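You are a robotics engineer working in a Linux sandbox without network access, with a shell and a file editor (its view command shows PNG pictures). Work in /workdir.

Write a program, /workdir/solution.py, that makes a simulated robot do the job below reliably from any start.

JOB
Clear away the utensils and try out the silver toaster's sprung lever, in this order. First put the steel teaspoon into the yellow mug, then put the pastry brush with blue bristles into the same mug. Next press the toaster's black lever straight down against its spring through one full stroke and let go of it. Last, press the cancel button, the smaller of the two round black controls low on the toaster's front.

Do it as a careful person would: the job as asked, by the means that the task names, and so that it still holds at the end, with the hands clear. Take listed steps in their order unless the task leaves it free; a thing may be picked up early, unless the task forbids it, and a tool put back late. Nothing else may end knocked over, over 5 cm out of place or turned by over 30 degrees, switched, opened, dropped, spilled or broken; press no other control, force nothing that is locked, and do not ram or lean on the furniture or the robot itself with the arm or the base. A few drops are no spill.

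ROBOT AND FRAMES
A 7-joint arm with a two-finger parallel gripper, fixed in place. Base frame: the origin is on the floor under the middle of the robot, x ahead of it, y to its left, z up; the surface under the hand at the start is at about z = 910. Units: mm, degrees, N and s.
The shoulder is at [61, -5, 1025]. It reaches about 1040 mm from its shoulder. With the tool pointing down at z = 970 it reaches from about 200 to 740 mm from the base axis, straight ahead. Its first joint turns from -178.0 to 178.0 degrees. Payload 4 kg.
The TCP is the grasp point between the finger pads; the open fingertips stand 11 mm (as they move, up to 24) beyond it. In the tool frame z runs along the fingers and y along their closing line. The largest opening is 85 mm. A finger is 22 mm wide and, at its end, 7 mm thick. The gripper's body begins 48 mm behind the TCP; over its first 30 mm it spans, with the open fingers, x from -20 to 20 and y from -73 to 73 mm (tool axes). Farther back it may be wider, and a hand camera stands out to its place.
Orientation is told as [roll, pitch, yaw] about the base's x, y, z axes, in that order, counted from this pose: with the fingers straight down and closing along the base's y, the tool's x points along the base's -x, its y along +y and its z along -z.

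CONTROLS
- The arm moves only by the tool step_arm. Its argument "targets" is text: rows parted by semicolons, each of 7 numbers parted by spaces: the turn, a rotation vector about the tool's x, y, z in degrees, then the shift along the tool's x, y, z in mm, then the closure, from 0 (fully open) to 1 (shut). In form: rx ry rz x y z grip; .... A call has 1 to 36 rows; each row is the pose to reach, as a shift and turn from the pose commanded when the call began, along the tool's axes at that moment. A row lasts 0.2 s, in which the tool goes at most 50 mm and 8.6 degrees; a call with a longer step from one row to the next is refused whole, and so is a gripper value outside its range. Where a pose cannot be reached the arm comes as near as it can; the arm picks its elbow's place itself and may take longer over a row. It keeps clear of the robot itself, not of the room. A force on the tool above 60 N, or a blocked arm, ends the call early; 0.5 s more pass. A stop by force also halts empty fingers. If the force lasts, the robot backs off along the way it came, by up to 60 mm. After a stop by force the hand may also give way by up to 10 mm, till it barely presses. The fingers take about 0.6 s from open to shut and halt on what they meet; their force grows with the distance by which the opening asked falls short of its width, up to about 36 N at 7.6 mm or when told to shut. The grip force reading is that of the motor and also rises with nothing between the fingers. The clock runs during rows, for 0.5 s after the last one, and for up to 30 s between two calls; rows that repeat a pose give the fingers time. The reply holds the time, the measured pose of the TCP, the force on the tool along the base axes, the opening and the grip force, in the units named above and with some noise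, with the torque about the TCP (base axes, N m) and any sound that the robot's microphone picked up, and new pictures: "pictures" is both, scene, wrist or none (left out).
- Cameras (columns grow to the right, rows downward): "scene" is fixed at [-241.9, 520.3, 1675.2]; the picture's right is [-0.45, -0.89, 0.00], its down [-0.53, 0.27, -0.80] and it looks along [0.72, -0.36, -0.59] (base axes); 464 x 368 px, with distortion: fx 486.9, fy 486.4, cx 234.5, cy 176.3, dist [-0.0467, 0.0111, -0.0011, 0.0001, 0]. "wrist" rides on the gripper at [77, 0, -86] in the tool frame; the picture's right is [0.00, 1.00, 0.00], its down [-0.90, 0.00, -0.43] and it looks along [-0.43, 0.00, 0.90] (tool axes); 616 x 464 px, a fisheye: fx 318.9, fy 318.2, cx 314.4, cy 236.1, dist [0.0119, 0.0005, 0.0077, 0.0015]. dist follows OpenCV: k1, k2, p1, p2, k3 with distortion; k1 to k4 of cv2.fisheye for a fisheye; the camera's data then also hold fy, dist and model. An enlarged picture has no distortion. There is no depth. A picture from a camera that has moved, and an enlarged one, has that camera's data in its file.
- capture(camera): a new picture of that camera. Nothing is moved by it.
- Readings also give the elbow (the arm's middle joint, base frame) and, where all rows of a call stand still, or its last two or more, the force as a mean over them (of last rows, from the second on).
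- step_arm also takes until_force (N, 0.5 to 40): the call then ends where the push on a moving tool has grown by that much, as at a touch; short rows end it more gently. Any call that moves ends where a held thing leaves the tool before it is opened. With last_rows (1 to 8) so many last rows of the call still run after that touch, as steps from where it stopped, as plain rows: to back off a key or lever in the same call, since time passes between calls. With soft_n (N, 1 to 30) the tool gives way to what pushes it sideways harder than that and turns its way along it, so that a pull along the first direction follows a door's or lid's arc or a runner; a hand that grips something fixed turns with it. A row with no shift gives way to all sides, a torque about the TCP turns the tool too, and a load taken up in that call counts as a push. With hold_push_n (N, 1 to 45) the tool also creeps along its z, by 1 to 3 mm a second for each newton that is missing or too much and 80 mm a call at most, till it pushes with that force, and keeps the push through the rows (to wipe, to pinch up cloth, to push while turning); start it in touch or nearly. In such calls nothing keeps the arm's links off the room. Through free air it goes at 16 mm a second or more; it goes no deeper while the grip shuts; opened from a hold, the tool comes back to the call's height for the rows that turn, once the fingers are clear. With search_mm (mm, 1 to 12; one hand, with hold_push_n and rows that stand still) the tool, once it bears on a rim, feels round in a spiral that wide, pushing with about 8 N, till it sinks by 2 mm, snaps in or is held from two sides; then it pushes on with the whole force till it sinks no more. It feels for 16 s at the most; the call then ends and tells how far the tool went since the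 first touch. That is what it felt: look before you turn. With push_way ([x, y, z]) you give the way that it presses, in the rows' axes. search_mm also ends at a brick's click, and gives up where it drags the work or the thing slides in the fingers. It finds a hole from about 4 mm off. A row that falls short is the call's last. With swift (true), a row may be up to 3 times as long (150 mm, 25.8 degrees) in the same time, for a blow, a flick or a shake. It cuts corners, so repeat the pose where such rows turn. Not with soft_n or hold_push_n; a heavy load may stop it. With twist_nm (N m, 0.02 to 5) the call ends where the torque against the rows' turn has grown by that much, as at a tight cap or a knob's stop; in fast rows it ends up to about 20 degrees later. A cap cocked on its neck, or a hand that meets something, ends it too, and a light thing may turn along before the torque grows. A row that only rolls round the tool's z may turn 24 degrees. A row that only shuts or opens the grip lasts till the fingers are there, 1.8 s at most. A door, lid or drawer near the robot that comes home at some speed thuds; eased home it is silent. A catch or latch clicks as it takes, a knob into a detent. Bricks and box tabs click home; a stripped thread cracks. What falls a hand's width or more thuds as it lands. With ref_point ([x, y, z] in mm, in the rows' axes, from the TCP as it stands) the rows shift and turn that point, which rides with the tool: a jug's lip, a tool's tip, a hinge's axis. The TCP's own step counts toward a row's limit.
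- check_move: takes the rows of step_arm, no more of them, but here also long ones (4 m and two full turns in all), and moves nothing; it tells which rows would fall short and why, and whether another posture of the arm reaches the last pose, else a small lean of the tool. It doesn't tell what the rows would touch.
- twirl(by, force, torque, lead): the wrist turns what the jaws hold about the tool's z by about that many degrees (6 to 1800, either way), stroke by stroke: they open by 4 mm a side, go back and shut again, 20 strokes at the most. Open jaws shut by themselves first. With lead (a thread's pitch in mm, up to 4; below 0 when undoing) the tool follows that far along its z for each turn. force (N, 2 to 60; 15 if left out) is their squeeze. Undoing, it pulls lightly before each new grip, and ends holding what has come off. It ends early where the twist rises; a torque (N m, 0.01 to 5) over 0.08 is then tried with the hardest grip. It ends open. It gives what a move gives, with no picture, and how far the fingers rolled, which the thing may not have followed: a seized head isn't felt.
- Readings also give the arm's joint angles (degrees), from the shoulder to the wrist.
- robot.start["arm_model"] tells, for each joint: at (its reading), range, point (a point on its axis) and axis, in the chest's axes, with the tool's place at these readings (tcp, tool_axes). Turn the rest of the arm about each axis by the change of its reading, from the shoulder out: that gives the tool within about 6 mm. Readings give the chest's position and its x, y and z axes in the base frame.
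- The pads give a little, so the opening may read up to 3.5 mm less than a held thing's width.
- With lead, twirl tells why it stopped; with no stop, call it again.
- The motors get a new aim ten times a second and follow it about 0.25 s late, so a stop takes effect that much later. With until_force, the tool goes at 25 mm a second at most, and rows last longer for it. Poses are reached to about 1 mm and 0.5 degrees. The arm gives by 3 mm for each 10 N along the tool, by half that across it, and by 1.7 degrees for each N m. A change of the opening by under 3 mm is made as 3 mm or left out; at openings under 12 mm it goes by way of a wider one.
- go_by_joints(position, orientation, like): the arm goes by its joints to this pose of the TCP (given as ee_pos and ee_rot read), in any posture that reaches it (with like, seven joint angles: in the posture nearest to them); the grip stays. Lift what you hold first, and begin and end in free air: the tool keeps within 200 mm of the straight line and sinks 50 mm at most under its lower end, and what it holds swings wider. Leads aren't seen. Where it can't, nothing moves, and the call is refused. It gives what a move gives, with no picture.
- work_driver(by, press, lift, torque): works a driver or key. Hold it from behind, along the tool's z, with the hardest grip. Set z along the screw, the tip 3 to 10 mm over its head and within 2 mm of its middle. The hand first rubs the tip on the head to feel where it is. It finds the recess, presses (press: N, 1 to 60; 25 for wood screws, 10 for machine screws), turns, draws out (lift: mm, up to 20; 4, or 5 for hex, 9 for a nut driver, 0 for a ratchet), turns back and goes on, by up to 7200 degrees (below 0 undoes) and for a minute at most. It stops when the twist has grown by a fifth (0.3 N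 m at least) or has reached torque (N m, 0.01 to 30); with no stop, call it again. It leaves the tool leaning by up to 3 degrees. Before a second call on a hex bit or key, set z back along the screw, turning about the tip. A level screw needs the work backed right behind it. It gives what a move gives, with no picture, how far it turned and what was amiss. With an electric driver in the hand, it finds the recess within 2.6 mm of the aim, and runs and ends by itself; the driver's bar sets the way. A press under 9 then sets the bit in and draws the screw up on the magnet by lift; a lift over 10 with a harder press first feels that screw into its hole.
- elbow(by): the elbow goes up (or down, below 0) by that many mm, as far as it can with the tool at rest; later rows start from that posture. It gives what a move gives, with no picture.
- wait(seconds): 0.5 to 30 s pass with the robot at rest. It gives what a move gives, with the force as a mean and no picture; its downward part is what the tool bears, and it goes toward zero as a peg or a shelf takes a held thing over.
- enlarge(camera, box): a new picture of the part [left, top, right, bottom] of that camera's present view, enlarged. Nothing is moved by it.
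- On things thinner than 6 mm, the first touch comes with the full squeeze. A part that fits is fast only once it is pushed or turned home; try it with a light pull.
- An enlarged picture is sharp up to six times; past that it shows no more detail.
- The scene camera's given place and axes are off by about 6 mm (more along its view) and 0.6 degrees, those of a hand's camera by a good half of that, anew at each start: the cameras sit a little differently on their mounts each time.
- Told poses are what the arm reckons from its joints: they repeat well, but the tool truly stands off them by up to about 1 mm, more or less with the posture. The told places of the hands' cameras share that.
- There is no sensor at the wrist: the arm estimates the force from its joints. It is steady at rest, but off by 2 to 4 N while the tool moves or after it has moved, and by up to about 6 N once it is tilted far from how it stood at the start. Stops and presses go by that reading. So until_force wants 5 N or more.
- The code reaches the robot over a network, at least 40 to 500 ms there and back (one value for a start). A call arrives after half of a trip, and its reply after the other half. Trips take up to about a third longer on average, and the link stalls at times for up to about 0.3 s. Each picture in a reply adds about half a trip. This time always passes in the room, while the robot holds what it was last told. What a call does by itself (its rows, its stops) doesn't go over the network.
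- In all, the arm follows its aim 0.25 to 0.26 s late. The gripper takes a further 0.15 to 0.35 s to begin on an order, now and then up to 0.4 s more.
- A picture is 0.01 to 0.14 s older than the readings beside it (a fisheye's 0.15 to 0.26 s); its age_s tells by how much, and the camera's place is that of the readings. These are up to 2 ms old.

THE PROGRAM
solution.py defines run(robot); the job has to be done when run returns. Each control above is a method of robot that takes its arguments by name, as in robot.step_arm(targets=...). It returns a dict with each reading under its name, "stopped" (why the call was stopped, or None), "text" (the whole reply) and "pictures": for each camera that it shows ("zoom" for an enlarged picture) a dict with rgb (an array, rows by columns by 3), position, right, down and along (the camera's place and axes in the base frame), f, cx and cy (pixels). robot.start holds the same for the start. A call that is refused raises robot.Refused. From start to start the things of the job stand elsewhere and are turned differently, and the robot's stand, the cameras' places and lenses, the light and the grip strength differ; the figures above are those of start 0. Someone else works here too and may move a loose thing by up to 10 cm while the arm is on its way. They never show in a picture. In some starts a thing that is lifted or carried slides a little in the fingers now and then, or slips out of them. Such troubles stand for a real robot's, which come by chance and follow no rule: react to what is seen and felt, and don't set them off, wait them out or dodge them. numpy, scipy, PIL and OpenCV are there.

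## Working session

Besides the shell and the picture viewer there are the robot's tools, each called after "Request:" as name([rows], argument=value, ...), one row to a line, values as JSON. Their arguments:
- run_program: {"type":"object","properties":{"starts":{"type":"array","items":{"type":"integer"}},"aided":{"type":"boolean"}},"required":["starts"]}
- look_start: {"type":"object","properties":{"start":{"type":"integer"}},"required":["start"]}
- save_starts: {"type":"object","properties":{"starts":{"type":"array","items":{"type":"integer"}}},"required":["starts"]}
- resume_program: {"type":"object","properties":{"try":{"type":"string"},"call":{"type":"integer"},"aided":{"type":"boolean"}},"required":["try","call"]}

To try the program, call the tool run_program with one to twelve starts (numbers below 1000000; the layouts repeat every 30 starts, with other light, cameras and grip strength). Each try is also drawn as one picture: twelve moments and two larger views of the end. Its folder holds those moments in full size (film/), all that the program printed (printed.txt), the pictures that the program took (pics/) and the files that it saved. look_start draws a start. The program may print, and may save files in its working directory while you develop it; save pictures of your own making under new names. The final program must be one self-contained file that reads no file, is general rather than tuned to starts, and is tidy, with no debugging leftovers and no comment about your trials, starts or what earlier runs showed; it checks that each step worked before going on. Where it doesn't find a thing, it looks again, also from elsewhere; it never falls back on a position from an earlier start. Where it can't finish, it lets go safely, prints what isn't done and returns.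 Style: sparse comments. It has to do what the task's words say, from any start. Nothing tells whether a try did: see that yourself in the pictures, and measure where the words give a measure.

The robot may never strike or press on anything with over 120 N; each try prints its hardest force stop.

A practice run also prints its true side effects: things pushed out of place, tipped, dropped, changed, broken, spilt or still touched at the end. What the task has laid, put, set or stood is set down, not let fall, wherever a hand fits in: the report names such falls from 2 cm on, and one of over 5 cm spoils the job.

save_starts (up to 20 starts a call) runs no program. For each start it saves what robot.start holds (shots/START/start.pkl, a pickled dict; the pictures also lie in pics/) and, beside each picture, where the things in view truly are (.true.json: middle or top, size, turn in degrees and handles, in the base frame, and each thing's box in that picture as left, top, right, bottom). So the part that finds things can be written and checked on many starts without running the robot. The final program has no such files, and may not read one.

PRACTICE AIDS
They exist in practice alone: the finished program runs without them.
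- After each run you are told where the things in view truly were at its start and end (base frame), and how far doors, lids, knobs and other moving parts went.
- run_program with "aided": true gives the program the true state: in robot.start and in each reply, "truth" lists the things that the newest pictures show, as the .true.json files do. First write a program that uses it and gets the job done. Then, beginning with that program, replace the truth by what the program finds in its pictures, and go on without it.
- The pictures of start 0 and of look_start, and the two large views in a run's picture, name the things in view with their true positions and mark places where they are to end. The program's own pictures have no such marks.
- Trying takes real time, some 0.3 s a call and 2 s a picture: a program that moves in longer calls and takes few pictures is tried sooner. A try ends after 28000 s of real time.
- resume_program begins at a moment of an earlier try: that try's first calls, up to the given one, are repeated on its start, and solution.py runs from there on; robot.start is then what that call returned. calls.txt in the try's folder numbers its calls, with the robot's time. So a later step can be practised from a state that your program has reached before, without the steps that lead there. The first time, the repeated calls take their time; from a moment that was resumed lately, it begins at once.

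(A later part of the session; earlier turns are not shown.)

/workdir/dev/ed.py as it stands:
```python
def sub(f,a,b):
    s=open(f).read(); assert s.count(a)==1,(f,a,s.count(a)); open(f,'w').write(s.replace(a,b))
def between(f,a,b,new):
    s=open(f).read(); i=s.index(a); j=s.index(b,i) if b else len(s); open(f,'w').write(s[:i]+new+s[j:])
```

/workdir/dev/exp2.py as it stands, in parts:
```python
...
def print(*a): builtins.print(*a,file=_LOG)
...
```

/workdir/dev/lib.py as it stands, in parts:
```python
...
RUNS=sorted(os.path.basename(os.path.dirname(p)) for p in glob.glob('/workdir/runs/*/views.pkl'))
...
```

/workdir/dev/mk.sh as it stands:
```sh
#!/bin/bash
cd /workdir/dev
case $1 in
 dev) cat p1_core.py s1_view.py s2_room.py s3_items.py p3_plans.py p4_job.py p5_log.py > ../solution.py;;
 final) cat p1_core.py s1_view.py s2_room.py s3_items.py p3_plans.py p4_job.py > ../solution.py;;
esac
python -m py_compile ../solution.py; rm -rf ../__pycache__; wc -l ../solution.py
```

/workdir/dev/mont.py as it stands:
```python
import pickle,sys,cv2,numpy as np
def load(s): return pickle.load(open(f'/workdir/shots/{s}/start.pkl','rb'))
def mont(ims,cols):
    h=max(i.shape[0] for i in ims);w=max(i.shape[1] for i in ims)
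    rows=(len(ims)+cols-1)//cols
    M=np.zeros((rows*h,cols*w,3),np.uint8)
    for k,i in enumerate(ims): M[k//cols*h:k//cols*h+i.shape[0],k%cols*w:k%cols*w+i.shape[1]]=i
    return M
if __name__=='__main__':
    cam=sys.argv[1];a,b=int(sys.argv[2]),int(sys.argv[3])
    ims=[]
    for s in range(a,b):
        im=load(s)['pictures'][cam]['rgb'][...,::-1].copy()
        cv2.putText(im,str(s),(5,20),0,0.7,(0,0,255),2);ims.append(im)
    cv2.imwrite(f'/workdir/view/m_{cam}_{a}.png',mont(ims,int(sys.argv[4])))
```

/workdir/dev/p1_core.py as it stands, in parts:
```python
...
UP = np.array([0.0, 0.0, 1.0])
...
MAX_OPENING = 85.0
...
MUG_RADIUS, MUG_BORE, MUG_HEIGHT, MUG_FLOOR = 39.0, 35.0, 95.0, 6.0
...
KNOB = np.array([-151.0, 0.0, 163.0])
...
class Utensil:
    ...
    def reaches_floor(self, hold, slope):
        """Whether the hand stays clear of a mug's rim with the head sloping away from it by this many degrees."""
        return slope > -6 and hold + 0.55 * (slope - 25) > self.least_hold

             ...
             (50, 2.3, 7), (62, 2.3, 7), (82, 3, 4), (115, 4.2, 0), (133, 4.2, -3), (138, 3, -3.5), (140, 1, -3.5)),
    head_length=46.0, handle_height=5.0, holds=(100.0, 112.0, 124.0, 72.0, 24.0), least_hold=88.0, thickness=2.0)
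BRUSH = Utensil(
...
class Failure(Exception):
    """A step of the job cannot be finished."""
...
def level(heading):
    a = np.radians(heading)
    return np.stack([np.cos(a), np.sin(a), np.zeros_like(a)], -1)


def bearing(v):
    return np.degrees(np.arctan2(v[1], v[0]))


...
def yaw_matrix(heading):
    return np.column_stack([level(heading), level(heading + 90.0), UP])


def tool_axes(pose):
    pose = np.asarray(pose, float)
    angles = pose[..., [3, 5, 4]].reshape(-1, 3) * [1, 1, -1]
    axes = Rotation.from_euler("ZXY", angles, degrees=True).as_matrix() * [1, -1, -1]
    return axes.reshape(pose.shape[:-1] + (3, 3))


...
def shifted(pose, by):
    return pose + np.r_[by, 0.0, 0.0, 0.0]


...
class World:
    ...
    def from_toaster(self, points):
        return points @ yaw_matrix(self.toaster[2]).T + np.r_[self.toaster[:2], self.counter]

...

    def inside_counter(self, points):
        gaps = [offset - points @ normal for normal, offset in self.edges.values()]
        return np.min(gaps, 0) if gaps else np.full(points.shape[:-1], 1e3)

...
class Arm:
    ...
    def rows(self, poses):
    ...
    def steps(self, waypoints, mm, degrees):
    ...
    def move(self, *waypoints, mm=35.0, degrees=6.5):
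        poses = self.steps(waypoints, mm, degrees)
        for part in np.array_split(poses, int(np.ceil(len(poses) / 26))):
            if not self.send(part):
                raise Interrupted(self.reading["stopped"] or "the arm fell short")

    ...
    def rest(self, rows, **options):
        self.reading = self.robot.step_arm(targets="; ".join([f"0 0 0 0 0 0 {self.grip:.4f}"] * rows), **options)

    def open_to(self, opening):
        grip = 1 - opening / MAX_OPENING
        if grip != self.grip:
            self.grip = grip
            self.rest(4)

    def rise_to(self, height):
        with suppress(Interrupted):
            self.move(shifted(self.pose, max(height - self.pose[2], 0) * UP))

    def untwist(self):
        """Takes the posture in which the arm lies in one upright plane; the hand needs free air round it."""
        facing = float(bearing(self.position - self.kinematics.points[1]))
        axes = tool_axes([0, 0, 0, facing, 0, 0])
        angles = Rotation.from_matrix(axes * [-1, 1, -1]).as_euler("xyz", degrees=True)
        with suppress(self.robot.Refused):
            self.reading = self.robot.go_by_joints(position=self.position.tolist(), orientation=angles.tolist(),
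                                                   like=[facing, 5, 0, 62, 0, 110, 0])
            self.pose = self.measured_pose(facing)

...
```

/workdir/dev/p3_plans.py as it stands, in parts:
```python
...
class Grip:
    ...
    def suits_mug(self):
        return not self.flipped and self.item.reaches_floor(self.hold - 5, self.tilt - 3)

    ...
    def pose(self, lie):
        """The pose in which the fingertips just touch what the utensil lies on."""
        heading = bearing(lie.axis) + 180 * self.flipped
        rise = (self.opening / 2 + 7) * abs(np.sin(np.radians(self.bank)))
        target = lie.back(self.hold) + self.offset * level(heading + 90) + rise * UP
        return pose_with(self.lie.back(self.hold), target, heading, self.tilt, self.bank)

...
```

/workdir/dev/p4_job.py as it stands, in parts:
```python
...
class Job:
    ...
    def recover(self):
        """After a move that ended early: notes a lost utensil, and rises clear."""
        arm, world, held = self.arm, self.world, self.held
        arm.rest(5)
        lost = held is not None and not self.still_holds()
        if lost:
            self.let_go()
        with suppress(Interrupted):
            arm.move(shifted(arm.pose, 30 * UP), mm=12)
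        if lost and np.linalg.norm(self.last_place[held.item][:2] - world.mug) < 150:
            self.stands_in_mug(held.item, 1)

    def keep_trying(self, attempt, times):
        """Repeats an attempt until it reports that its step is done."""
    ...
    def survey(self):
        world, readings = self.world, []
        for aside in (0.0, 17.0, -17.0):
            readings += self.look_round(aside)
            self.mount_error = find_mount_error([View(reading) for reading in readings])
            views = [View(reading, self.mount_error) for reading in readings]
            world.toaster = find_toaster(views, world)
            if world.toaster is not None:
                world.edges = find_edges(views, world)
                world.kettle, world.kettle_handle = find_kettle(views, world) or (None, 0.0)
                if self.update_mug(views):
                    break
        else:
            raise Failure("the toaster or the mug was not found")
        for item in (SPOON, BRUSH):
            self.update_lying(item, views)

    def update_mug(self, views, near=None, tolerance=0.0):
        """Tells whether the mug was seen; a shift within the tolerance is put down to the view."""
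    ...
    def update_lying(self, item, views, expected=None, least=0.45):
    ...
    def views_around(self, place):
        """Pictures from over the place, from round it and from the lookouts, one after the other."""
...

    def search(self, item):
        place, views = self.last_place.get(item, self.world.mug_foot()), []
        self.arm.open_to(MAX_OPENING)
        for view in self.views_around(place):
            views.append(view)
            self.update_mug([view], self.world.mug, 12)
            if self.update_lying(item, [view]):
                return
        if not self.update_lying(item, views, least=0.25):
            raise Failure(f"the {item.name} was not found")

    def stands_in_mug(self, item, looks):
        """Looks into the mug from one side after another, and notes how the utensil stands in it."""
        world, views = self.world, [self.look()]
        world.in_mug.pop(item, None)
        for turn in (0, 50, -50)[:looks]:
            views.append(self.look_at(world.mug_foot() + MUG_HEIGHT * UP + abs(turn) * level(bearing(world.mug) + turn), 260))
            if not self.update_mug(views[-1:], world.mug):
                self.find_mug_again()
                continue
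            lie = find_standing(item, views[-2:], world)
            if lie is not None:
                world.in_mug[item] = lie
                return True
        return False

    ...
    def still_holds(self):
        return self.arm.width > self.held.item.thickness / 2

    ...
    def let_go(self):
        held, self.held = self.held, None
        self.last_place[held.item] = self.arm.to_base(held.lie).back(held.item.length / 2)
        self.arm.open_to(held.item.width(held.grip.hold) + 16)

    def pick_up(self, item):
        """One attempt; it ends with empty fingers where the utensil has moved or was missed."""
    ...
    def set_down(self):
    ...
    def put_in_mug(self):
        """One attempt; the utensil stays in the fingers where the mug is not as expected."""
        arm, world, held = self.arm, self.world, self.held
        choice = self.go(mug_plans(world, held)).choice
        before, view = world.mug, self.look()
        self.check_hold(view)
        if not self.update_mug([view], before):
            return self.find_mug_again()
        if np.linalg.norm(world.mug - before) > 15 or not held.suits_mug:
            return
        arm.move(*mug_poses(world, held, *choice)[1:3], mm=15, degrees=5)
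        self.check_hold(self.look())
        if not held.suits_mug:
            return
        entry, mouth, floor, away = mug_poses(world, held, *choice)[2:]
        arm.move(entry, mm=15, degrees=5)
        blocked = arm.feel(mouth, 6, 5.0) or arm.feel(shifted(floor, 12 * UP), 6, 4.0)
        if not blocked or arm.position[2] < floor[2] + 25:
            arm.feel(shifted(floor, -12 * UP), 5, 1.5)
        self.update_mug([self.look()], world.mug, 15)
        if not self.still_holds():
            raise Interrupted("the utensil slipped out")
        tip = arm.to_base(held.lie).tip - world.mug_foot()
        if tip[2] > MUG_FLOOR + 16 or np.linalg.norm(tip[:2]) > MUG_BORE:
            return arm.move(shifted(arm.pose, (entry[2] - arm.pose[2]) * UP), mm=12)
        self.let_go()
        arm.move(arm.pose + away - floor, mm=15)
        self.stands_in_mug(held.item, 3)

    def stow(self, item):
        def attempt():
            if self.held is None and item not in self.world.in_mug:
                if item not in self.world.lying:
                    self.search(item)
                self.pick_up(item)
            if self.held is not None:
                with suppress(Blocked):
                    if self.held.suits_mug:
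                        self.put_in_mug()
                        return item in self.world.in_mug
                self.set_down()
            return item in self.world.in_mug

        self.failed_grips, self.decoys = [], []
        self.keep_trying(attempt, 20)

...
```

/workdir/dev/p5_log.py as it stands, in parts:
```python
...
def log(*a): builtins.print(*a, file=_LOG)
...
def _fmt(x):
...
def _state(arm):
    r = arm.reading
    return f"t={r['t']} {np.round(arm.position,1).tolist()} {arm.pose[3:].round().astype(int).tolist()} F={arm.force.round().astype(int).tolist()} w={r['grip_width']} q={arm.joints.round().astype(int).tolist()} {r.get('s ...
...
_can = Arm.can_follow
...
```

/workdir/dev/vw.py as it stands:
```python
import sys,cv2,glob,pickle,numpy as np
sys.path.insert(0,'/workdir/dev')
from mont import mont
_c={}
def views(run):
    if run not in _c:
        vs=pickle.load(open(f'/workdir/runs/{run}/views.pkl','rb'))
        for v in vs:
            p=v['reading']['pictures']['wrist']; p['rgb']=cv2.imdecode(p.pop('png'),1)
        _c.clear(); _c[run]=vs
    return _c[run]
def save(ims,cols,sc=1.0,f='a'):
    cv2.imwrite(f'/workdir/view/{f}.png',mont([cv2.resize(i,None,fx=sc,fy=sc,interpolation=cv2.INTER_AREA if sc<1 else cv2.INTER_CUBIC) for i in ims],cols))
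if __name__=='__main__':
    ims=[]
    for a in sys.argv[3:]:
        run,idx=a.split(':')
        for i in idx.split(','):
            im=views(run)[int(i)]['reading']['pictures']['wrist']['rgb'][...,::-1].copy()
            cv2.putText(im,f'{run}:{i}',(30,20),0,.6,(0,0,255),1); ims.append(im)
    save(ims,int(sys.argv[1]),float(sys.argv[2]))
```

```bash
cd /workdir/dev; cat > t13.py <<'E'
from lib import *
import json,collections
D=collections.defaultdict(set)
def add(th,run):
    t=next((t for t in th if t['name']=='toaster lever'),None)
    if not t: return
    yaw=bearing(np.array(t['centre'])-t['handles'][0]); o=np.array(t['handles'][0])+150*level(yaw)
    for t in th:
        if t['name'].split()[0] in('toaster','kettle','teaspoon','mug','pastry'): continue
        c=(np.array(t['centre'])-o)@yaw_matrix(yaw); D[t['name']].add((round(c[0],-1),round(c[1],-1),t['foot_top_z'][1]-910 if 'foot_top_z' in t else None,str(t.get('size'))))
for f in glob.glob('/workdir/shots/*/pics/*.true.json'): add(json.load(open(f))['things'],f)
for r in RUNS:
    vs=pickle.load(open(f'/workdir/runs/{r}/views.pkl','rb')); add(sum([v['reading'].get('truth',[]) for v in vs[:8]],[]),r)
for k,v in D.items(): print(k,[tuple(float(x) if not isinstance(x,str) and x is not None else x for x in a) for a in sorted(v,key=str)][:6])
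E
python t13.py; python vw.py 4 0.6 015_start5:0,1,7,6,3,4,31,32
```

```text
lid [(120.0, -840.0, 276.0, '[37.0, 37.0, 18.0]')]
sunflower oil bottle [(120.0, -840.0, 273.0, '[80.0, 80.0, 273.0]')]
egg box lid [(-130.0, -1050.0, None, 'None')]
```

View /workdir/view/a.png

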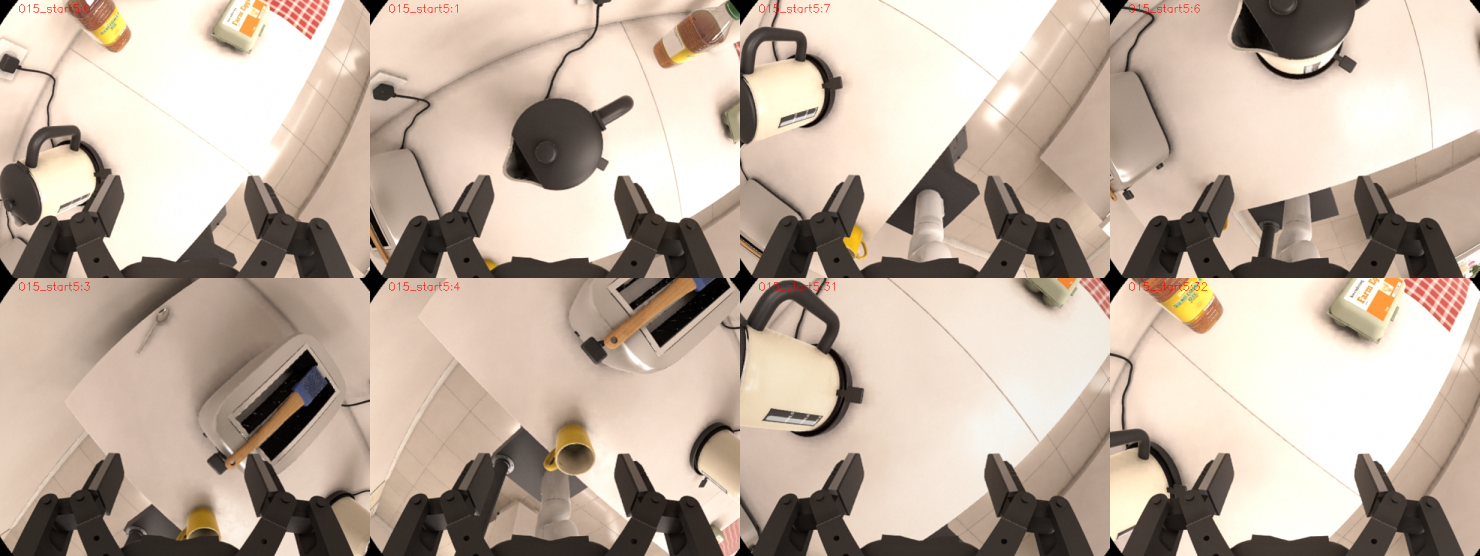

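```bash
cd /workdir/dev; python - <<'E'
from ed import *
sub('p1_core.py','axes = tool_axes([0, 0, 0, facing, 0, 0])','axes = tool_axes([0, 0, 0, facing, 22, 0])')
sub('p1_core.py','like=[facing, 5, 0, 62, 0, 110, 0]','like=[facing, 5, 0, 58, 0, 95, 0]')
sub('p1_core.py','holds=(100.0, 112.0, 124.0, 72.0, 24.0), least_hold=88.0','holds=(106.0, 116.0, 126.0, 72.0, 24.0), least_hold=86.0')
sub('p3_plans.py','reaches_floor(self.hold - 5, self.tilt - 3)','reaches_floor(self.hold - 9, self.tilt - 3)')
sub('p4_job.py','''        arm, world, held = self.arm, self.world, self.held
        arm.rest(5)
        lost = held is not None and not self.still_holds()
        if lost:
            self.let_go()
        with suppress(Interrupted):
            arm.move(shifted(arm.pose, 30 * UP), mm=12)
        if lost and np.linalg.norm(self.last_place[held.item][:2] - world.mug) < 150:
            self.stands_in_mug(held.item, 1)
''','''        self.arm.rest(5)
        if self.held is not None and not self.still_holds():
            self.let_go()
        self.arm.rise_to(self.arm.pose[2] + 30)
''')
sub('p1_core.py','max(height - self.pose[2], 0) * UP))','max(height - self.pose[2], 0) * UP), mm=20)')
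sub('p4_job.py','''                if self.update_mug(views):
                    break
''','''                if self.update_mug(views):
                    world.bound_sides()
                    break
''')
sub('p1_core.py','''    def inside_counter(self, points):''','''    def bound_sides(self):
        """Where the counter runs on, the work keeps to the stretch with the known things."""
        for name, turn in (("left", 90), ("right", -90)):
            normal = level(self.toaster[2] + turn)
            things = [thing[:2] @ normal[:2] for thing in (self.kettle, self.mug) if thing is not None]
            self.edges.setdefault(name, (normal, 230 + max(self.toaster[:2] @ normal[:2] + 250, *things)))

    def inside_counter(self, points):''')
between('p4_job.py','    def search(self, item):','    def stands_in_mug','''    def search(self, item):
        """Finds the utensil in the mug or lying somewhere."""
        world, views = self.world, []
        place = self.last_place.get(item, world.from_toaster(KNOB))
        gap = np.linalg.norm(place[:2] - world.mug)
        if gap < 150 and self.stands_in_mug(item, 3 if gap < MUG_RADIUS else 1):
            return
        self.arm.open_to(MAX_OPENING)
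        for view in self.views_around(place):
            views.append(view)
            self.update_mug([view], world.mug, 12)
            if self.update_lying(item, [view]):
                return
        if not (self.stands_in_mug(item, 3) or self.update_lying(item, views, least=0.25)):
            raise Failure(f"the {item.name} was not found")

''')
sub('p4_job.py','''        arm.move(arm.pose + away - floor, mm=15)
        self.stands_in_mug(held.item, 3)
''','''        arm.move(arm.pose + away - floor, mm=15)
''')
between('p4_job.py','    def stow(self, item):','        self.failed_grips, self.decoys = [], []','''    def stow(self, item):
        def attempt():
            if self.held is not None:
                with suppress(Blocked):
                    if self.held.suits_mug:
                        return self.put_in_mug()
                self.set_down()
            elif item in self.world.lying:
                self.pick_up(item)
            else:
                self.search(item)
            return item in self.world.in_mug

''')
sub('p4_job.py','self.keep_trying(attempt, 20)','self.keep_trying(attempt, 60)')
E
./mk.sh dev
```

```text
1787 ../solution.py
```

Request:
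run_program(starts=[5,21,22,23,24,26,27,28,29,18], aided=true)

```text
start 5: the program ran to its end; ended at 185 s after 244 calls; force stops 0; side effects: none; picture: runs/016_start5/film.png
truly, at the start (base frame, mm): teaspoon middle [492.0, 604.0, 917.0], turned 16.0 degrees; mug middle [239.0, 159.0, 957.0], turned 170.0 degrees; pastry brush middle [520.0, 300.0, 1105.0], turned 0.0 degrees; toaster lever middle [521.0, 300.0, 1036.0], slid to -0.0 (shut 0.0, open 76.0); toaster cancel button middle [415.0, 330.0, 948.0], slid to -0.0 (shut 0.0, open 2.0); toaster browning dial middle [412.0, 270.0, 948.0], turned to 100.0 degrees (shut 0.0, open 250.0); toaster middle [552.0, 300.0, 1005.0], turned -90.0 degrees
truly, at the end (base frame, mm): teaspoon middle [274.0, 146.0, 980.0], turned 149.0 degrees; mug middle [239.0, 159.0, 957.0], turned 170.0 degrees; pastry brush middle [520.0, 300.0, 1105.0], turned 0.0 degrees; toaster lever middle [521.0, 300.0, 1036.0], slid to -0.0 (shut 0.0, open 76.0); toaster cancel button middle [415.0, 330.0, 948.0], slid to -0.0 (shut 0.0, open 2.0); toaster browning dial middle [412.0, 270.0, 948.0], turned to 100.0 degrees (shut 0.0, open 250.0); toaster middle [552.0, 300.0, 1005.0], turned -90.0 degrees
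truly, parts that move: toaster lever slides from 0 (shut) to 76 (open) mm: -0 at the start, -0 to -0 on the way, -0 at the end; toaster cancel button slides from 0 (shut) to 2 (open) mm: -0 at the start, -0 to -0 on the way, -0 at the end; toaster browning dial turns from 0 (shut) to 250 (open) degrees: 100 at the start, 100 to 100 on the way, 100 at the end; kettle lid turns from 0 (shut) to 82 (open) degrees: -0 at the start, -0 to -0 on the way, -0 at the end; kettle switch turns from 0 (shut) to 14 (open) degrees: 0 at the start, 0 to 0 on the way, 0 at the end; egg box lid turns from 0 (shut) to 150 (open) degrees: -0 at the start, -0 to -0 on the way, -0 at the end
Not done: put the teaspoon into the mug; put the pastry brush into the mug; press the toaster's lever; press the cancel button (there is no clear way for the hand).

start 21: the program ran to its end; ended at 276 s after 103 calls; force stops 0; side effects: none; picture: runs/016_start21/film.png
truly, at the start (base frame, mm): teaspoon middle [559.0, 60.0, 917.0], turned -39.0 degrees; mug middle [392.0, -92.0, 957.0], turned -141.0 degrees; pastry brush middle [615.0, -261.0, 1105.0], turned -45.0 degrees; toaster lever middle [616.0, -262.0, 1036.0], slid to -0.0 (shut 0.0, open 76.0); toaster cancel button middle [562.0, -166.0, 948.0], slid to -0.0 (shut 0.0, open 2.0); toaster browning dial middle [517.0, -206.0, 948.0], turned to 100.0 degrees (shut 0.0, open 250.0); toaster middle [638.0, -284.0, 1005.0], turned -135.0 degrees; kettle lid middle [299.0, -632.0, 1125.0], turned to -0.0 degrees (shut 0.0, open 82.0)
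truly, at the end (base frame, mm): teaspoon middle [421.0, -65.0, 981.0], turned -132.0 degrees; mug middle [392.0, -92.0, 957.0], turned -141.0 degrees; pastry brush middle [423.0, -60.0, 1009.0], turned -130.0 degrees; toaster lever middle [616.0, -262.0, 1036.0], slid to -0.0 (shut 0.0, open 76.0); toaster browning dial middle [517.0, -206.0, 948.0], turned to 100.0 degrees (shut 0.0, open 250.0); toaster middle [638.0, -284.0, 1005.0], turned -135.0 degrees; toaster plug middle [678.0, -578.0, 1080.0], turned -135.0 degrees; toaster cord middle [689.0, -511.0, 943.0]
truly, parts that move: toaster lever slides from 0 (shut) to 76 (open) mm: -0 at the start, -0 to 75.6 on the way, -0 at the end; toaster cancel button slides from 0 (shut) to 2 (open) mm: -0 at the start, -0 to 2 on the way, -0 at the end; toaster browning dial turns from 0 (shut) to 250 (open) degrees: 100 at the start, 100 to 100 on the way, 100 at the end; kettle lid turns from 0 (shut) to 82 (open) degrees: -0 at the start, -0 to -0 on the way, -0 at the end; kettle switch turns from 0 (shut) to 14 (open) degrees: 0 at the start, 0 to 0 on the way, 0 at the end

start 22: the program ran to its end; ended at 264 s after 117 calls; force stops 0; side effects: none; picture: runs/016_start22/film.png
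truly, at the start (base frame, mm): teaspoon middle [316.0, 248.0, 917.0], turned 121.0 degrees; mug middle [400.0, -176.0, 957.0], turned 124.0 degrees; pastry brush middle [570.0, 250.0, 1105.0], turned 0.0 degrees; toaster lever middle [571.0, 250.0, 1036.0], slid to -0.0 (shut 0.0, open 76.0); toaster cancel button middle [465.0, 280.0, 948.0], slid to -0.0 (shut 0.0, open 2.0); kettle lid middle [608.0, -236.0, 1125.0], turned to -0.0 degrees (shut 0.0, open 82.0); kettle switch middle [521.0, -304.0, 948.0], turned to 0.0 degrees (shut 0.0, open 14.0); kettle middle [612.0, -263.0, 1024.0], turned -80.0 degrees; kettle base middle [607.0, -232.0, 921.0], turned -80.0 degrees
truly, at the end (base frame, mm): teaspoon middle [408.0, -212.0, 981.0], turned 94.0 degrees; mug middle [400.0, -176.0, 957.0], turned 124.0 degrees; pastry brush middle [416.0, -219.0, 1011.0], turned 93.0 degrees; toaster lever middle [571.0, 250.0, 1036.0], slid to -0.0 (shut 0.0, open 76.0); toaster cancel button middle [465.0, 280.0, 948.0], slid to -0.0 (shut 0.0, open 2.0); toaster browning dial middle [462.0, 220.0, 948.0], turned to 100.0 degrees (shut 0.0, open 250.0); toaster middle [602.0, 250.0, 1005.0], turned -90.0 degrees
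truly, parts that move: toaster lever slides from 0 (shut) to 76 (open) mm: -0 at the start, -0 to 75.6 on the way, -0 at the end; toaster cancel button slides from 0 (shut) to 2 (open) mm: -0 at the start, -0 to 1.6 on the way, -0 at the end; kettle lid turns from 0 (shut) to 82 (open) degrees: -0 at the start, -0 to -0 on the way, -0 at the end; kettle switch turns from 0 (shut) to 14 (open) degrees: 0 at the start, 0 to 0 on the way, 0 at the end; toaster browning dial turns from 0 (shut) to 250 (open) degrees: 100 at the start, 100 to 100 on the way, 100 at the end

start 23: the program ran to its end; ended at 223 s after 103 calls; force stops 0; side effects: none; picture: runs/016_start23/film.png
truly, at the start (base frame, mm): teaspoon middle [294.0, 488.0, 917.0], turned 32.0 degrees; mug middle [257.0, 168.0, 957.0], turned -53.0 degrees; pastry brush middle [520.0, 250.0, 1105.0], turned 0.0 degrees; toaster lever middle [521.0, 250.0, 1036.0], slid to -0.0 (shut 0.0, open 76.0); toaster cancel button middle [415.0, 280.0, 948.0], slid to -0.0 (shut 0.0, open 2.0); toaster browning dial middle [412.0, 220.0, 948.0], turned to 100.0 degrees (shut 0.0, open 250.0); toaster middle [552.0, 250.0, 1005.0], turned -90.0 degrees
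truly, at the end (base frame, mm): mug middle [257.0, 168.0, 957.0], turned -53.0 degrees; pastry brush middle [237.0, 207.0, 1010.0], turned -70.0 degrees; toaster lever middle [521.0, 250.0, 1036.0], slid to -0.0 (shut 0.0, open 76.0); toaster cancel button middle [415.0, 280.0, 948.0], slid to -0.0 (shut 0.0, open 2.0); toaster browning dial middle [412.0, 220.0, 948.0], turned to 100.0 degrees (shut 0.0, open 250.0); toaster middle [552.0, 250.0, 1005.0], turned -90.0 degrees
truly, parts that move: toaster lever slides from 0 (shut) to 76 (open) mm: -0 at the start, -0 to 75.7 on the way, -0 at the end; toaster cancel button slides from 0 (shut) to 2 (open) mm: -0 at the start, -0 to 1.9 on the way, -0 at the end; toaster browning dial turns from 0 (shut) to 250 (open) degrees: 100 at the start, 100 to 100 on the way, 100 at the end; kettle lid turns from 0 (shut) to 82 (open) degrees: -0 at the start, -0 to -0 on the way, -0 at the end; kettle switch turns from 0 (shut) to 14 (open) degrees: 0 at the start, 0 to 0 on the way, 0 at the end

start 24: the program ran to its end; ended at 293 s after 112 calls; force stops 0; side effects: none; picture: runs/016_start24/film.png
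truly, at the start (base frame, mm): teaspoon middle [564.0, 476.0, 917.0], turned 126.0 degrees; mug middle [386.0, 57.0, 957.0], turned -109.0 degrees; pastry brush middle [620.0, 200.0, 1105.0], turned 0.0 degrees; toaster lever middle [621.0, 200.0, 1036.0], slid to -0.0 (shut 0.0, open 76.0); toaster cancel button middle [515.0, 230.0, 948.0], slid to -0.0 (shut 0.0, open 2.0); kettle lid middle [658.0, -286.0, 1125.0], turned to -0.0 degrees (shut 0.0, open 82.0); toaster browning dial middle [512.0, 170.0, 948.0], turned to 100.0 degrees (shut 0.0, open 250.0); kettle middle [662.0, -313.0, 1024.0], turned -80.0 degrees
truly, at the end (base frame, mm): teaspoon middle [405.0, 55.0, 981.0], turned 127.0 degrees; mug middle [386.0, 57.0, 957.0], turned -109.0 degrees; pastry brush middle [413.0, 56.0, 1009.0], turned 137.0 degrees; toaster lever middle [621.0, 200.0, 1036.0], slid to -0.0 (shut 0.0, open 76.0); toaster middle [652.0, 200.0, 1005.0], turned -90.0 degrees; toaster browning dial middle [512.0, 170.0, 948.0], turned to 100.0 degrees (shut 0.0, open 250.0); toaster plug middle [888.0, 20.0, 1080.0], turned -90.0 degrees; toaster cord middle [849.0, 76.0, 943.0]
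truly, parts that move: toaster lever slides from 0 (shut) to 76 (open) mm: -0 at the start, -0 to 75.6 on the way, -0 at the end; toaster cancel button slides from 0 (shut) to 2 (open) mm: -0 at the start, -0 to 2 on the way, -0 at the end; kettle lid turns from 0 (shut) to 82 (open) degrees: -0 at the start, -0 to -0 on the way, -0 at the end; toaster browning dial turns from 0 (shut) to 250 (open) degrees: 100 at the start, 100 to 100 on the way, 100 at the end; kettle switch turns from 0 (shut) to 14 (open) degrees: 0 at the start, 0 to 0 on the way, 0 at the end

start 26: the program ran to its end; ended at 315 s after 134 calls; force stops 0; side effects: none; picture: runs/016_start26/film.png
truly, at the start (base frame, mm): teaspoon middle [328.0, 492.0, 917.0], turned 171.0 degrees; mug middle [362.0, -71.0, 957.0], turned -123.0 degrees; pastry brush middle [570.0, 250.0, 1105.0], turned 0.0 degrees; toaster lever middle [571.0, 250.0, 1036.0], slid to -0.0 (shut 0.0, open 76.0); toaster browning dial middle [462.0, 220.0, 948.0], turned to 100.0 degrees (shut 0.0, open 250.0); toaster middle [602.0, 250.0, 1005.0], turned -90.0 degrees
truly, at the end (base frame, mm): teaspoon middle [379.0, -77.0, 981.0], turned 108.0 degrees; mug middle [362.0, -71.0, 957.0], turned -123.0 degrees; pastry brush middle [381.0, -81.0, 1010.0], turned 109.0 degrees; toaster lever middle [571.0, 250.0, 1036.0], slid to -0.0 (shut 0.0, open 76.0); toaster cancel button middle [465.0, 280.0, 948.0], slid to -0.0 (shut 0.0, open 2.0); toaster browning dial middle [462.0, 220.0, 948.0], turned to 100.0 degrees (shut 0.0, open 250.0); toaster middle [602.0, 250.0, 1005.0], turned -90.0 degrees
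truly, parts that move: toaster lever slides from 0 (shut) to 76 (open) mm: -0 at the start, -0 to 75.6 on the way, -0 at the end; toaster browning dial turns from 0 (shut) to 250 (open) degrees: 100 at the start, 100 to 100 on the way, 100 at the end; kettle lid turns from 0 (shut) to 82 (open) degrees: -0 at the start, -0 to -0 on the way, -0 at the end; kettle switch turns from 0 (shut) to 14 (open) degrees: 0 at the start, 0 to 0 on the way, 0 at the end; toaster cancel button slides from 0 (shut) to 2 (open) mm: -0 at the start, -0 to 1.7 on the way, -0 at the end

start 27: the program ran to its end; ended at 306 s after 142 calls; force stops 0; side effects: none; picture: runs/016_start27/film.png
truly, at the start (base frame, mm): teaspoon middle [269.0, 306.0, 917.0], turned -61.0 degrees; mug middle [235.0, 20.0, 957.0], turned 117.0 degrees; pastry brush middle [520.0, 200.0, 1105.0], turned 0.0 degrees; toaster lever middle [521.0, 200.0, 1036.0], slid to -0.0 (shut 0.0, open 76.0); toaster cancel button middle [415.0, 230.0, 948.0], slid to -0.0 (shut 0.0, open 2.0); toaster browning dial middle [412.0, 170.0, 948.0], turned to 100.0 degrees (shut 0.0, open 250.0); toaster middle [552.0, 200.0, 1005.0], turned -90.0 degrees
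truly, at the end (base frame, mm): mug middle [235.0, 20.0, 957.0], turned 117.0 degrees; pastry brush middle [254.0, -17.0, 1011.0], turned 118.0 degrees; toaster lever middle [521.0, 200.0, 1036.0], slid to -0.0 (shut 0.0, open 76.0); toaster cancel button middle [415.0, 230.0, 948.0], slid to -0.0 (shut 0.0, open 2.0); toaster browning dial middle [412.0, 170.0, 948.0], turned to 100.0 degrees (shut 0.0, open 250.0); toaster middle [552.0, 200.0, 1005.0], turned -90.0 degrees
truly, parts that move: toaster lever slides from 0 (shut) to 76 (open) mm: -0 at the start, -0 to 75.7 on the way, -0 at the end; toaster cancel button slides from 0 (shut) to 2 (open) mm: -0 at the start, -0 to 1.9 on the way, -0 at the end; toaster browning dial turns from 0 (shut) to 250 (open) degrees: 100 at the start, 100 to 100 on the way, 100 at the end; kettle lid turns from 0 (shut) to 82 (open) degrees: -0 at the start, -0 to -0 on the way, -0 at the end; kettle switch turns from 0 (shut) to 14 (open) degrees: 0 at the start, 0 to 0 on the way, 0 at the end

start 28: the program ran to its end; ended at 308 s after 142 calls; force stops 0; side effects: none; picture: runs/016_start28/film.png
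truly, at the start (base frame, mm): teaspoon middle [569.0, 357.0, 917.0], turned -1.0 degrees; mug middle [315.0, -284.0, 957.0], turned 75.0 degrees; pastry brush middle [570.0, 200.0, 1105.0], turned 0.0 degrees; toaster lever middle [571.0, 200.0, 1036.0], slid to -0.0 (shut 0.0, open 76.0); toaster browning dial middle [462.0, 170.0, 948.0], turned to 100.0 degrees (shut 0.0, open 250.0); toaster middle [602.0, 200.0, 1005.0], turned -90.0 degrees
truly, at the end (base frame, mm): teaspoon middle [299.0, -321.0, 980.0], turned 55.0 degrees; mug middle [315.0, -284.0, 957.0], turned 75.0 degrees; pastry brush middle [304.0, -331.0, 1009.0], turned 75.0 degrees; toaster lever middle [571.0, 200.0, 1036.0], slid to -0.0 (shut 0.0, open 76.0); toaster cancel button middle [465.0, 230.0, 948.0], slid to -0.0 (shut 0.0, open 2.0); toaster browning dial middle [462.0, 170.0, 948.0], turned to 100.0 degrees (shut 0.0, open 250.0); toaster middle [602.0, 200.0, 1005.0], turned -90.0 degrees
truly, parts that move: toaster lever slides from 0 (shut) to 76 (open) mm: -0 at the start, -0 to 75.6 on the way, -0 at the end; toaster browning dial turns from 0 (shut) to 250 (open) degrees: 100 at the start, 100 to 100 on the way, 100 at the end; kettle lid turns from 0 (shut) to 82 (open) degrees: -0 at the start, -0 to -0 on the way, -0 at the end; kettle switch turns from 0 (shut) to 14 (open) degrees: 0 at the start, 0 to 0 on the way, 0 at the end; toaster cancel button slides from 0 (shut) to 2 (open) mm: -0 at the start, -0 to 1.8 on the way, -0 at the end

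start 29: the program ran to its end; ended at 246 s after 107 calls; force stops 0; side effects: none; picture: runs/016_start29/film.png
truly, at the start (base frame, mm): teaspoon middle [435.0, 486.0, 917.0], turned 92.0 degrees; mug middle [296.0, 7.0, 957.0], turned 44.0 degrees; pastry brush middle [570.0, 250.0, 1105.0], turned 0.0 degrees; toaster lever middle [571.0, 250.0, 1036.0], slid to -0.0 (shut 0.0, open 76.0); toaster cancel button middle [465.0, 280.0, 948.0], slid to -0.0 (shut 0.0, open 2.0); toaster browning dial middle [462.0, 220.0, 948.0], turned to 100.0 degrees (shut 0.0, open 250.0); toaster middle [602.0, 250.0, 1005.0], turned -90.0 degrees
truly, at the end (base frame, mm): mug middle [296.0, 7.0, 957.0], turned 44.0 degrees; pastry brush middle [297.0, -28.0, 1010.0], turned 119.0 degrees; toaster lever middle [571.0, 250.0, 1036.0], slid to -0.0 (shut 0.0, open 76.0); toaster cancel button middle [465.0, 280.0, 948.0], slid to -0.0 (shut 0.0, open 2.0); toaster browning dial middle [462.0, 220.0, 948.0], turned to 100.0 degrees (shut 0.0, open 250.0); toaster middle [602.0, 250.0, 1005.0], turned -90.0 degrees
truly, parts that move: toaster lever slides from 0 (shut) to 76 (open) mm: -0 at the start, -0 to 75.6 on the way, -0 at the end; toaster cancel button slides from 0 (shut) to 2 (open) mm: -0 at the start, -0 to 1.7 on the way, -0 at the end; toaster browning dial turns from 0 (shut) to 250 (open) degrees: 100 at the start, 100 to 100 on the way, 100 at the end; kettle lid turns from 0 (shut) to 82 (open) degrees: -0 at the start, -0 to -0 on the way, -0 at the end; kettle switch turns from 0 (shut) to 14 (open) degrees: 0 at the start, 0 to 0 on the way, 0 at the end

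start 18: the program ran to its end; ended at 254 s after 111 calls; force stops 0; side effects: none; picture: runs/016_start18/film.png
truly, at the start (base frame, mm): teaspoon middle [271.0, 264.0, 917.0], turned -74.0 degrees; mug middle [288.0, -241.0, 957.0], turned -2.0 degrees; pastry brush middle [570.0, 200.0, 1105.0], turned 0.0 degrees; toaster lever middle [571.0, 200.0, 1036.0], slid to -0.0 (shut 0.0, open 76.0); toaster cancel button middle [465.0, 230.0, 948.0], slid to -0.0 (shut 0.0, open 2.0); kettle lid middle [608.0, -286.0, 1125.0], turned to -0.0 degrees (shut 0.0, open 82.0); toaster browning dial middle [462.0, 170.0, 948.0], turned to 100.0 degrees (shut 0.0, open 250.0); kettle middle [612.0, -313.0, 1024.0], turned -80.0 degrees; kettle switch middle [521.0, -354.0, 948.0], turned to 0.0 degrees (shut 0.0, open 14.0); toaster middle [602.0, 200.0, 1005.0], turned -90.0 degrees; kettle base middle [607.0, -282.0, 921.0], turned -80.0 degrees
truly, at the end (base frame, mm): mug middle [288.0, -241.0, 957.0], turned -2.0 degrees; pastry brush middle [264.0, -266.0, 1010.0], turned 75.0 degrees; toaster lever middle [571.0, 200.0, 1036.0], slid to -0.0 (shut 0.0, open 76.0); toaster cancel button middle [465.0, 230.0, 948.0], slid to -0.0 (shut 0.0, open 2.0); toaster browning dial middle [462.0, 170.0, 948.0], turned to 100.0 degrees (shut 0.0, open 250.0); toaster middle [602.0, 200.0, 1005.0], turned -90.0 degrees
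truly, parts that move: toaster lever slides from 0 (shut) to 76 (open) mm: -0 at the start, -0 to 75.6 on the way, -0 at the end; toaster cancel button slides from 0 (shut) to 2 (open) mm: -0 at the start, -0 to 2 on the way, -0 at the end; kettle lid turns from 0 (shut) to 82 (open) degrees: -0 at the start, -0 to -0 on the way, -0 at the end; toaster browning dial turns from 0 (shut) to 250 (open) degrees: 100 at the start, 100 to 100 on the way, 100 at the end; kettle switch turns from 0 (shut) to 14 (open) degrees: 0 at the start, 0 to 0 on the way, 0 at the end
```

```bash
cd /workdir/dev; python sm.py 016 | sed 's/!the_held_thing_left_the_tool/!slip/g'
```

```text
016_start18 cpu6  S l.65 l.61  PICK h106t25 l.74 l.77 w=8.3 h.71  MUG h.55 h.53  SRCH  IN s.60  PICK:b h132t25 l.71 l.62 w=16.9 h.60  MUG h.55 h.53  SRCH  IN s.64  LEV w=0.0 t2.60  UNWIND t4.86 t2.79  CAN t2.69  W 
016_start21 cpu6  S l.62 l.68  PICK h106t25 l.70 l.73 w=8.4 h.58  MUG h.61 h.64  SRCH  IN s.66  PICK:b h132t25 l.67 l.59 w=16.8 h.60  MUG h.60 h.61  SRCH  IN s.71  LEV w=0.0 t2.82 t5.09 t2.81  CAN t3.26  W 
016_start22 cpu6  S l.67 l.49  PICK h106t25 l.60 lX.14  SRCH l.58  PICK h106t25 l.61 l.63 w=8.4 h.65  MUG h.65 h.59  SRCH  IN s.53  PICK:b h132t25 l.69 l.57 w=16.3 h.59  MUG h.56 h.54  SRCH  IN s.56  LEV w=0.0 t2.62 t4.76 t2.75  CAN t2.61  W 
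016_start23 cpu6  S l.61 l.60  PICK h106t25 l.68 l.75 w=8.4 h.55  MUG h.63 h.70  SRCH  IN s.66  PICK:b h132t25 l.71 l.65 w=16.3 h.62  MUG h.60 h.60  SRCH  IN s.69  LEV w=0.0 t2.71 t4.97 t2.83  CAN t2.68  W 
016_start24 cpu6  S l.53 l.59  PICK h106t33o13 l.70 l.62 w=8.3 h.57  MUG h.55 h.60  SRCH  IN s.50  PICK:b h132t25 l.74 l.63 w=16.3 h.59  MUG h.60 h.58  SRCH  IN  UNWIND s.60  LEV w=0.0 t2.53 t3.28 t2.86  CAN t2.81  W 
016_start26 cpu6  S l.55 l.53  PICK h106t17 l.61 l.66 w=8.8 h.53  MUG !slip !slip  REC  SRCH l.66  PICK h106t25 l.55 l.60 w=8.4 h.68  MUG h.50 h.68  SRCH  IN s.60  PICK:b h132t25 l.70 l.79  PICK:b h132t25 l.84 l.75 w=16.8 h.59  MUG h.52 h.50  SRCH  IN s.60  LEV w=0.0 t2.63 t4.85 t2.91  CAN t2.73  W 
016_start27 cpu6  S l.60 l.62  PICK !the_arm_fell_short !the_arm_fell_short  REC  PICK h116t17 l.75 l.58  PICK h106t25 l.60 mX.22 l.71 w=8.4 h.65  MUG h.68 h.69  SRCH  IN s.61  PICK:b h132t25 l.72 l.62 w=16.8 h.61  MUG h.59 h.53  SRCH  IN s.61  LEV w=0.0 mX.26 t2.70 t4.91 mX.25 t2.92  CAN mX.25 t2.74  W 
016_start28 cpu6  S l.56 l.61  PICK h106t25o13 l.71 l.55  PICK h106t25 l.62 l.74 w=8.4 h.44  MUG !_commanded_pose_is_now_the_m !_commanded_pose_is_now_the_m  REC  SRCH  IN sX.18 l.61  PICK h106t9 l.51 l.52 w=8.8 h.61  MUG h.57 h.48  SRCH  IN s.59  PICK:b h132t25 l.67 l.59 w=16.4 h.60  MUG h.55 h.51  SRCH  IN s.54  LEV w=0.0 t2.72  UNWIND t4.86 t2.67  CAN t2.62  W 
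016_start29 cpu6  S l.63 l.51  PICK h106t25 l.57 l.58 w=8.3 h.54  MUG h.59 h.59  SRCH  IN s.59  PICK:b h132t25 l.68 l.63 w=16.8 h.61  MUG h.57 h.53  SRCH  IN s.65  LEV w=0.0 t2.67 t5.03 t2.83  CAN t2.68  W 
016_start5 cpu7  S l.53 l.63  PICK h106t25 l.73 l.68 w=8.6 h.55  MUG h.59 h.60 !the_arm_fell_short  REC  SRCH  IN  UNWIND !the_arm_fell_short !the_arm_fell_short !the_arm_fell_short !the_arm_fell_short  REC  SRCH  IN  UNWIND noreach noreach  UNWIND noreach noreach !is_no_clear_way_for_the_hand !is_no_clear_way_for_the_hand  W noreach Not done: put the teaspoon into the mug; put the pastry brush into the mug; press the toaster's lever; press the cancel button (there is no clear way for the hand).
```

```bash
cd /workdir/dev; grep -A60 "feel 5 1.5" ../runs/016_start5/log.txt | cut -c1-170 | uniq -c | head -30; grep -B3 -A8 "fell short" ../runs/016_start27/log.txt | cut -c1-170 | head -12;  sed -n 32,50p ../runs/016_start5/calls.txt | cut -c1-200
```

```text
      1   feel 5 1.5 -> True t=108.0 [255.4, 158.2, 1022.0] [150, -49, 0] F=[3, 2, 0] w=8.2 q=[-66, -8, -148, 126, 41, 75, 46]  stopped in row 11: the force on the tool changed b
      1   look 13 put_in_mug t=109.0 w=8.2 held c=[22.0, -1.0, 33.0] h=[4.0, -0.0, 24.0] tilt=75 z=[915.0, 1054.0] mug=[239.0, 159.0, 957.0],170.0,0 pas=[520.0, 300.0, 1105.0],0.
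      1   find_mug  -> ([257.6, 155.8], -50.0) q=0.54 [0.1s]
      1   open_to 24.4 -> None t=111.1 [255.5, 158.2, 1022.0] [150, -49, 0] F=[3, 2, 0] w=25.0 q=[-66, -8, -148, 126, 41, 75, 46]   [0.0s]
      1   put_in_mug raised Interrupted the arm fell short
      1 > recover 
      1 > search teaspoon
      1 > stands_in_mug teaspoon 3
      1   look 14 stands_in_mug t=116.9 w=25.0 tea=[274.0, 146.0, 980.0],149.0,65 mug=[239.0, 159.0, 957.0],170.0,0 pas=[520.0, 300.0, 1105.0],0.0,0
      1 > unwind 
      3   check_move refused
      1   reach raised Interrupted the arm fell short
      1   unwind raised Interrupted the arm fell short
      1   stands_in_mug raised Interrupted the arm fell short
      1   search raised Interrupted the arm fell short
      1 > recover 
      1 > search teaspoon
      1 > stands_in_mug teaspoon 3
      1   look 15 stands_in_mug t=124.1 w=25.0 tea=[274.0, 146.0, 980.0],149.0,65 mug=[239.0, 159.0, 957.0],170.0,0 pas=[520.0, 300.0, 1105.0],0.0,0
      1 > unwind 
     36   check_move refused
      1   reach  -> None t=125.3 [287.6, 151.1, 1136.2] [111, -33, 0] F=[2, 3, 0] w=25.0 q=[-74, -10, -122, 92, 20, 98, 64]   [6.4s]
      2   check_move refused
  find_lying pastry brush 0.5 -> Lie([621.4, 199.9, 1105.5] yaw 0.4 z 0.00) q=0.62 [5.2s]
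> pick_up teaspoon
  open_to 32.4 -> None t=61.2 [281.6, -314.6, 1224.9] [-55, 4, 0] F=[0, 3, 1] w=32.4 q=[-9, 12, 64, 66, -13, 105, 13]   [0.0s]
  reach raised Interrupted the arm fell short
  pick_up raised Interrupted the arm fell short
> recover 
> pick_up teaspoon
  open_to 32.4 -> None t=70.7 [202.3, 216.1, 1114.3] [-63, 17, 0] F=[0, 0, -3] w=32.4 q=[-35, -11, -90, 95, 4, 93, -117]   [0.0s]
  check_move refused
  check_move refused
  check_move refused
  check_move refused
32 80.0 s step_arm
33 82.3 s elbow
34 83.2 s check_move
35 87.6 s step_arm
36 91.8 s step_arm
37 92.9 s step_arm
38 96.2 s step_arm
39 97.3 s step_arm
40 98.3 s step_arm
41 101.2 s step_arm
42 105.0 s step_arm
43 108.0 s step_arm
44 109.0 s step_arm
45 111.1 s step_arm
46 113.2 s step_arm
47 114.8 s step_arm
48 115.8 s step_arm
49 116.9 s step_arm
50 117.7 s check_move
```

View /workdir/runs/016_start5/film.png

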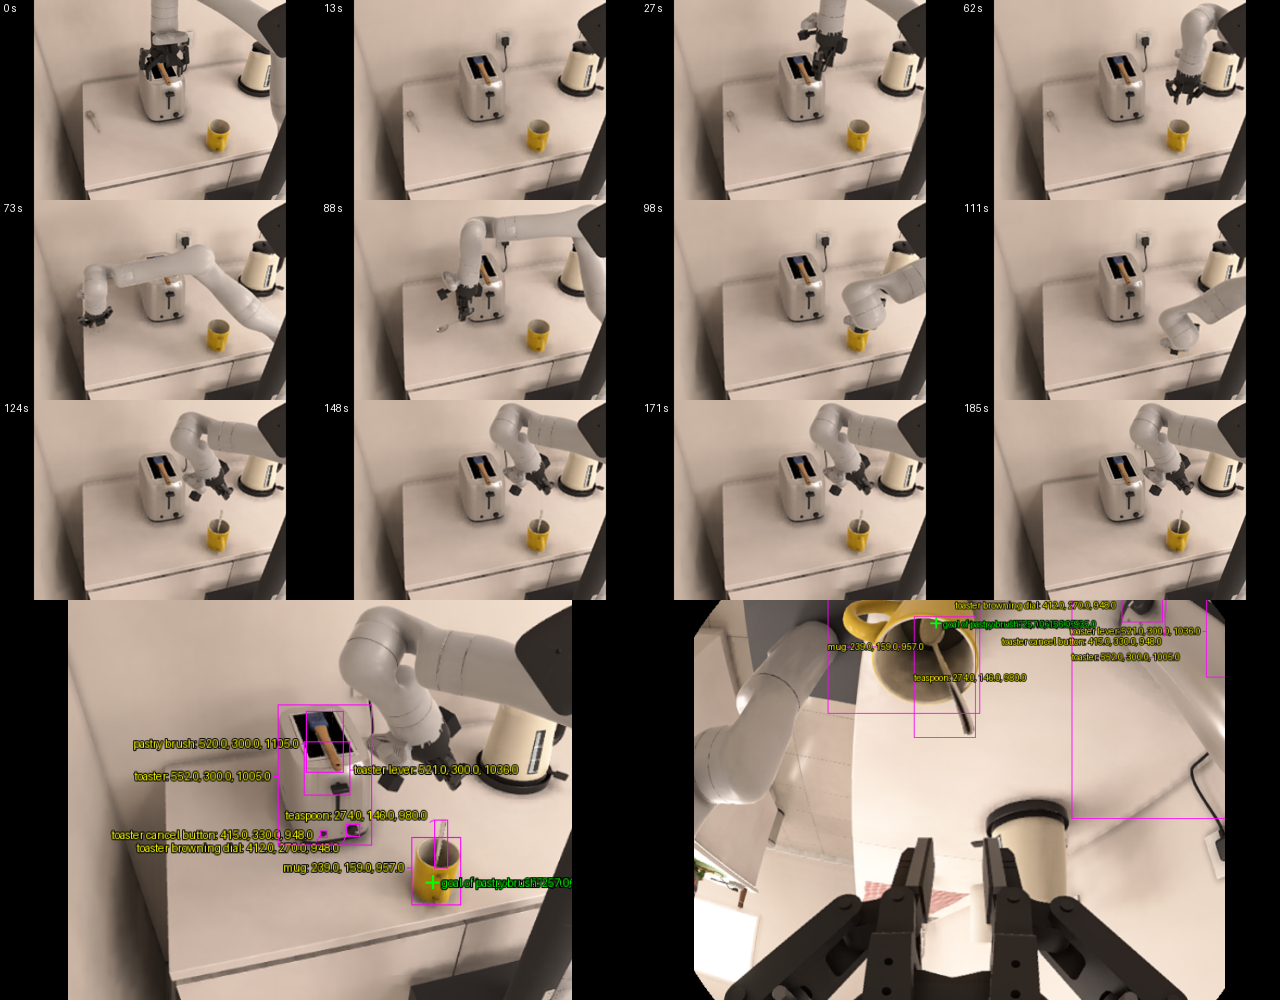

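```bash
cd /workdir/dev; python - <<'E'
from ed import *
between('p5_log.py','_can = Arm.can_follow','_look = Job.look','''_can = Arm.can_follow
def _can_follow(self, w):
    r = _can(self, w)
    if not r:
        try: log('  check_move refused', ' '.join(str(self.robot.check_move(targets=self.rows(self.steps(w, 120, 30)[:36]))).split())[:420])
        except Exception as e: log('  check_move refused', e)
    return r
Arm.can_follow = _can_follow
_send = Arm.send
def _logged_send(self, poses, **k):
    r = _send(self, poses, **k)
    if not r and not self.reading['stopped']: log('  short', _fmt(poses[-1]), _state(self), 'elbow', self.reading.get('elbow'), ' '.join(self.reading['text'].split())[:330])
    return r
Arm.send = _logged_send
''')
E
./mk.sh dev; python - <<'E'
import pickle,numpy as np
for n in (0,5,27,21,11):
    s=pickle.load(open(f'/workdir/shots/{n}/start.pkl','rb')); print(n,np.round(s['pictures']['scene']['position']),np.round(s['arm_model']['point'][1]+np.array(s['chest position'])))
E
```

```text
1795 ../solution.py
0 [-242.  520. 1675.] [  61.   -5. 1025.]
5 [-346.  510. 1678.] [  65.   -3. 1025.]
27 [ 533. -468. 1715.] [  64.   -4. 1025.]
21 [ 131.  474. 1567.] [  57.   -4. 1025.]
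11 [ 590. -362. 1797.] [  65.    2. 1025.]
```

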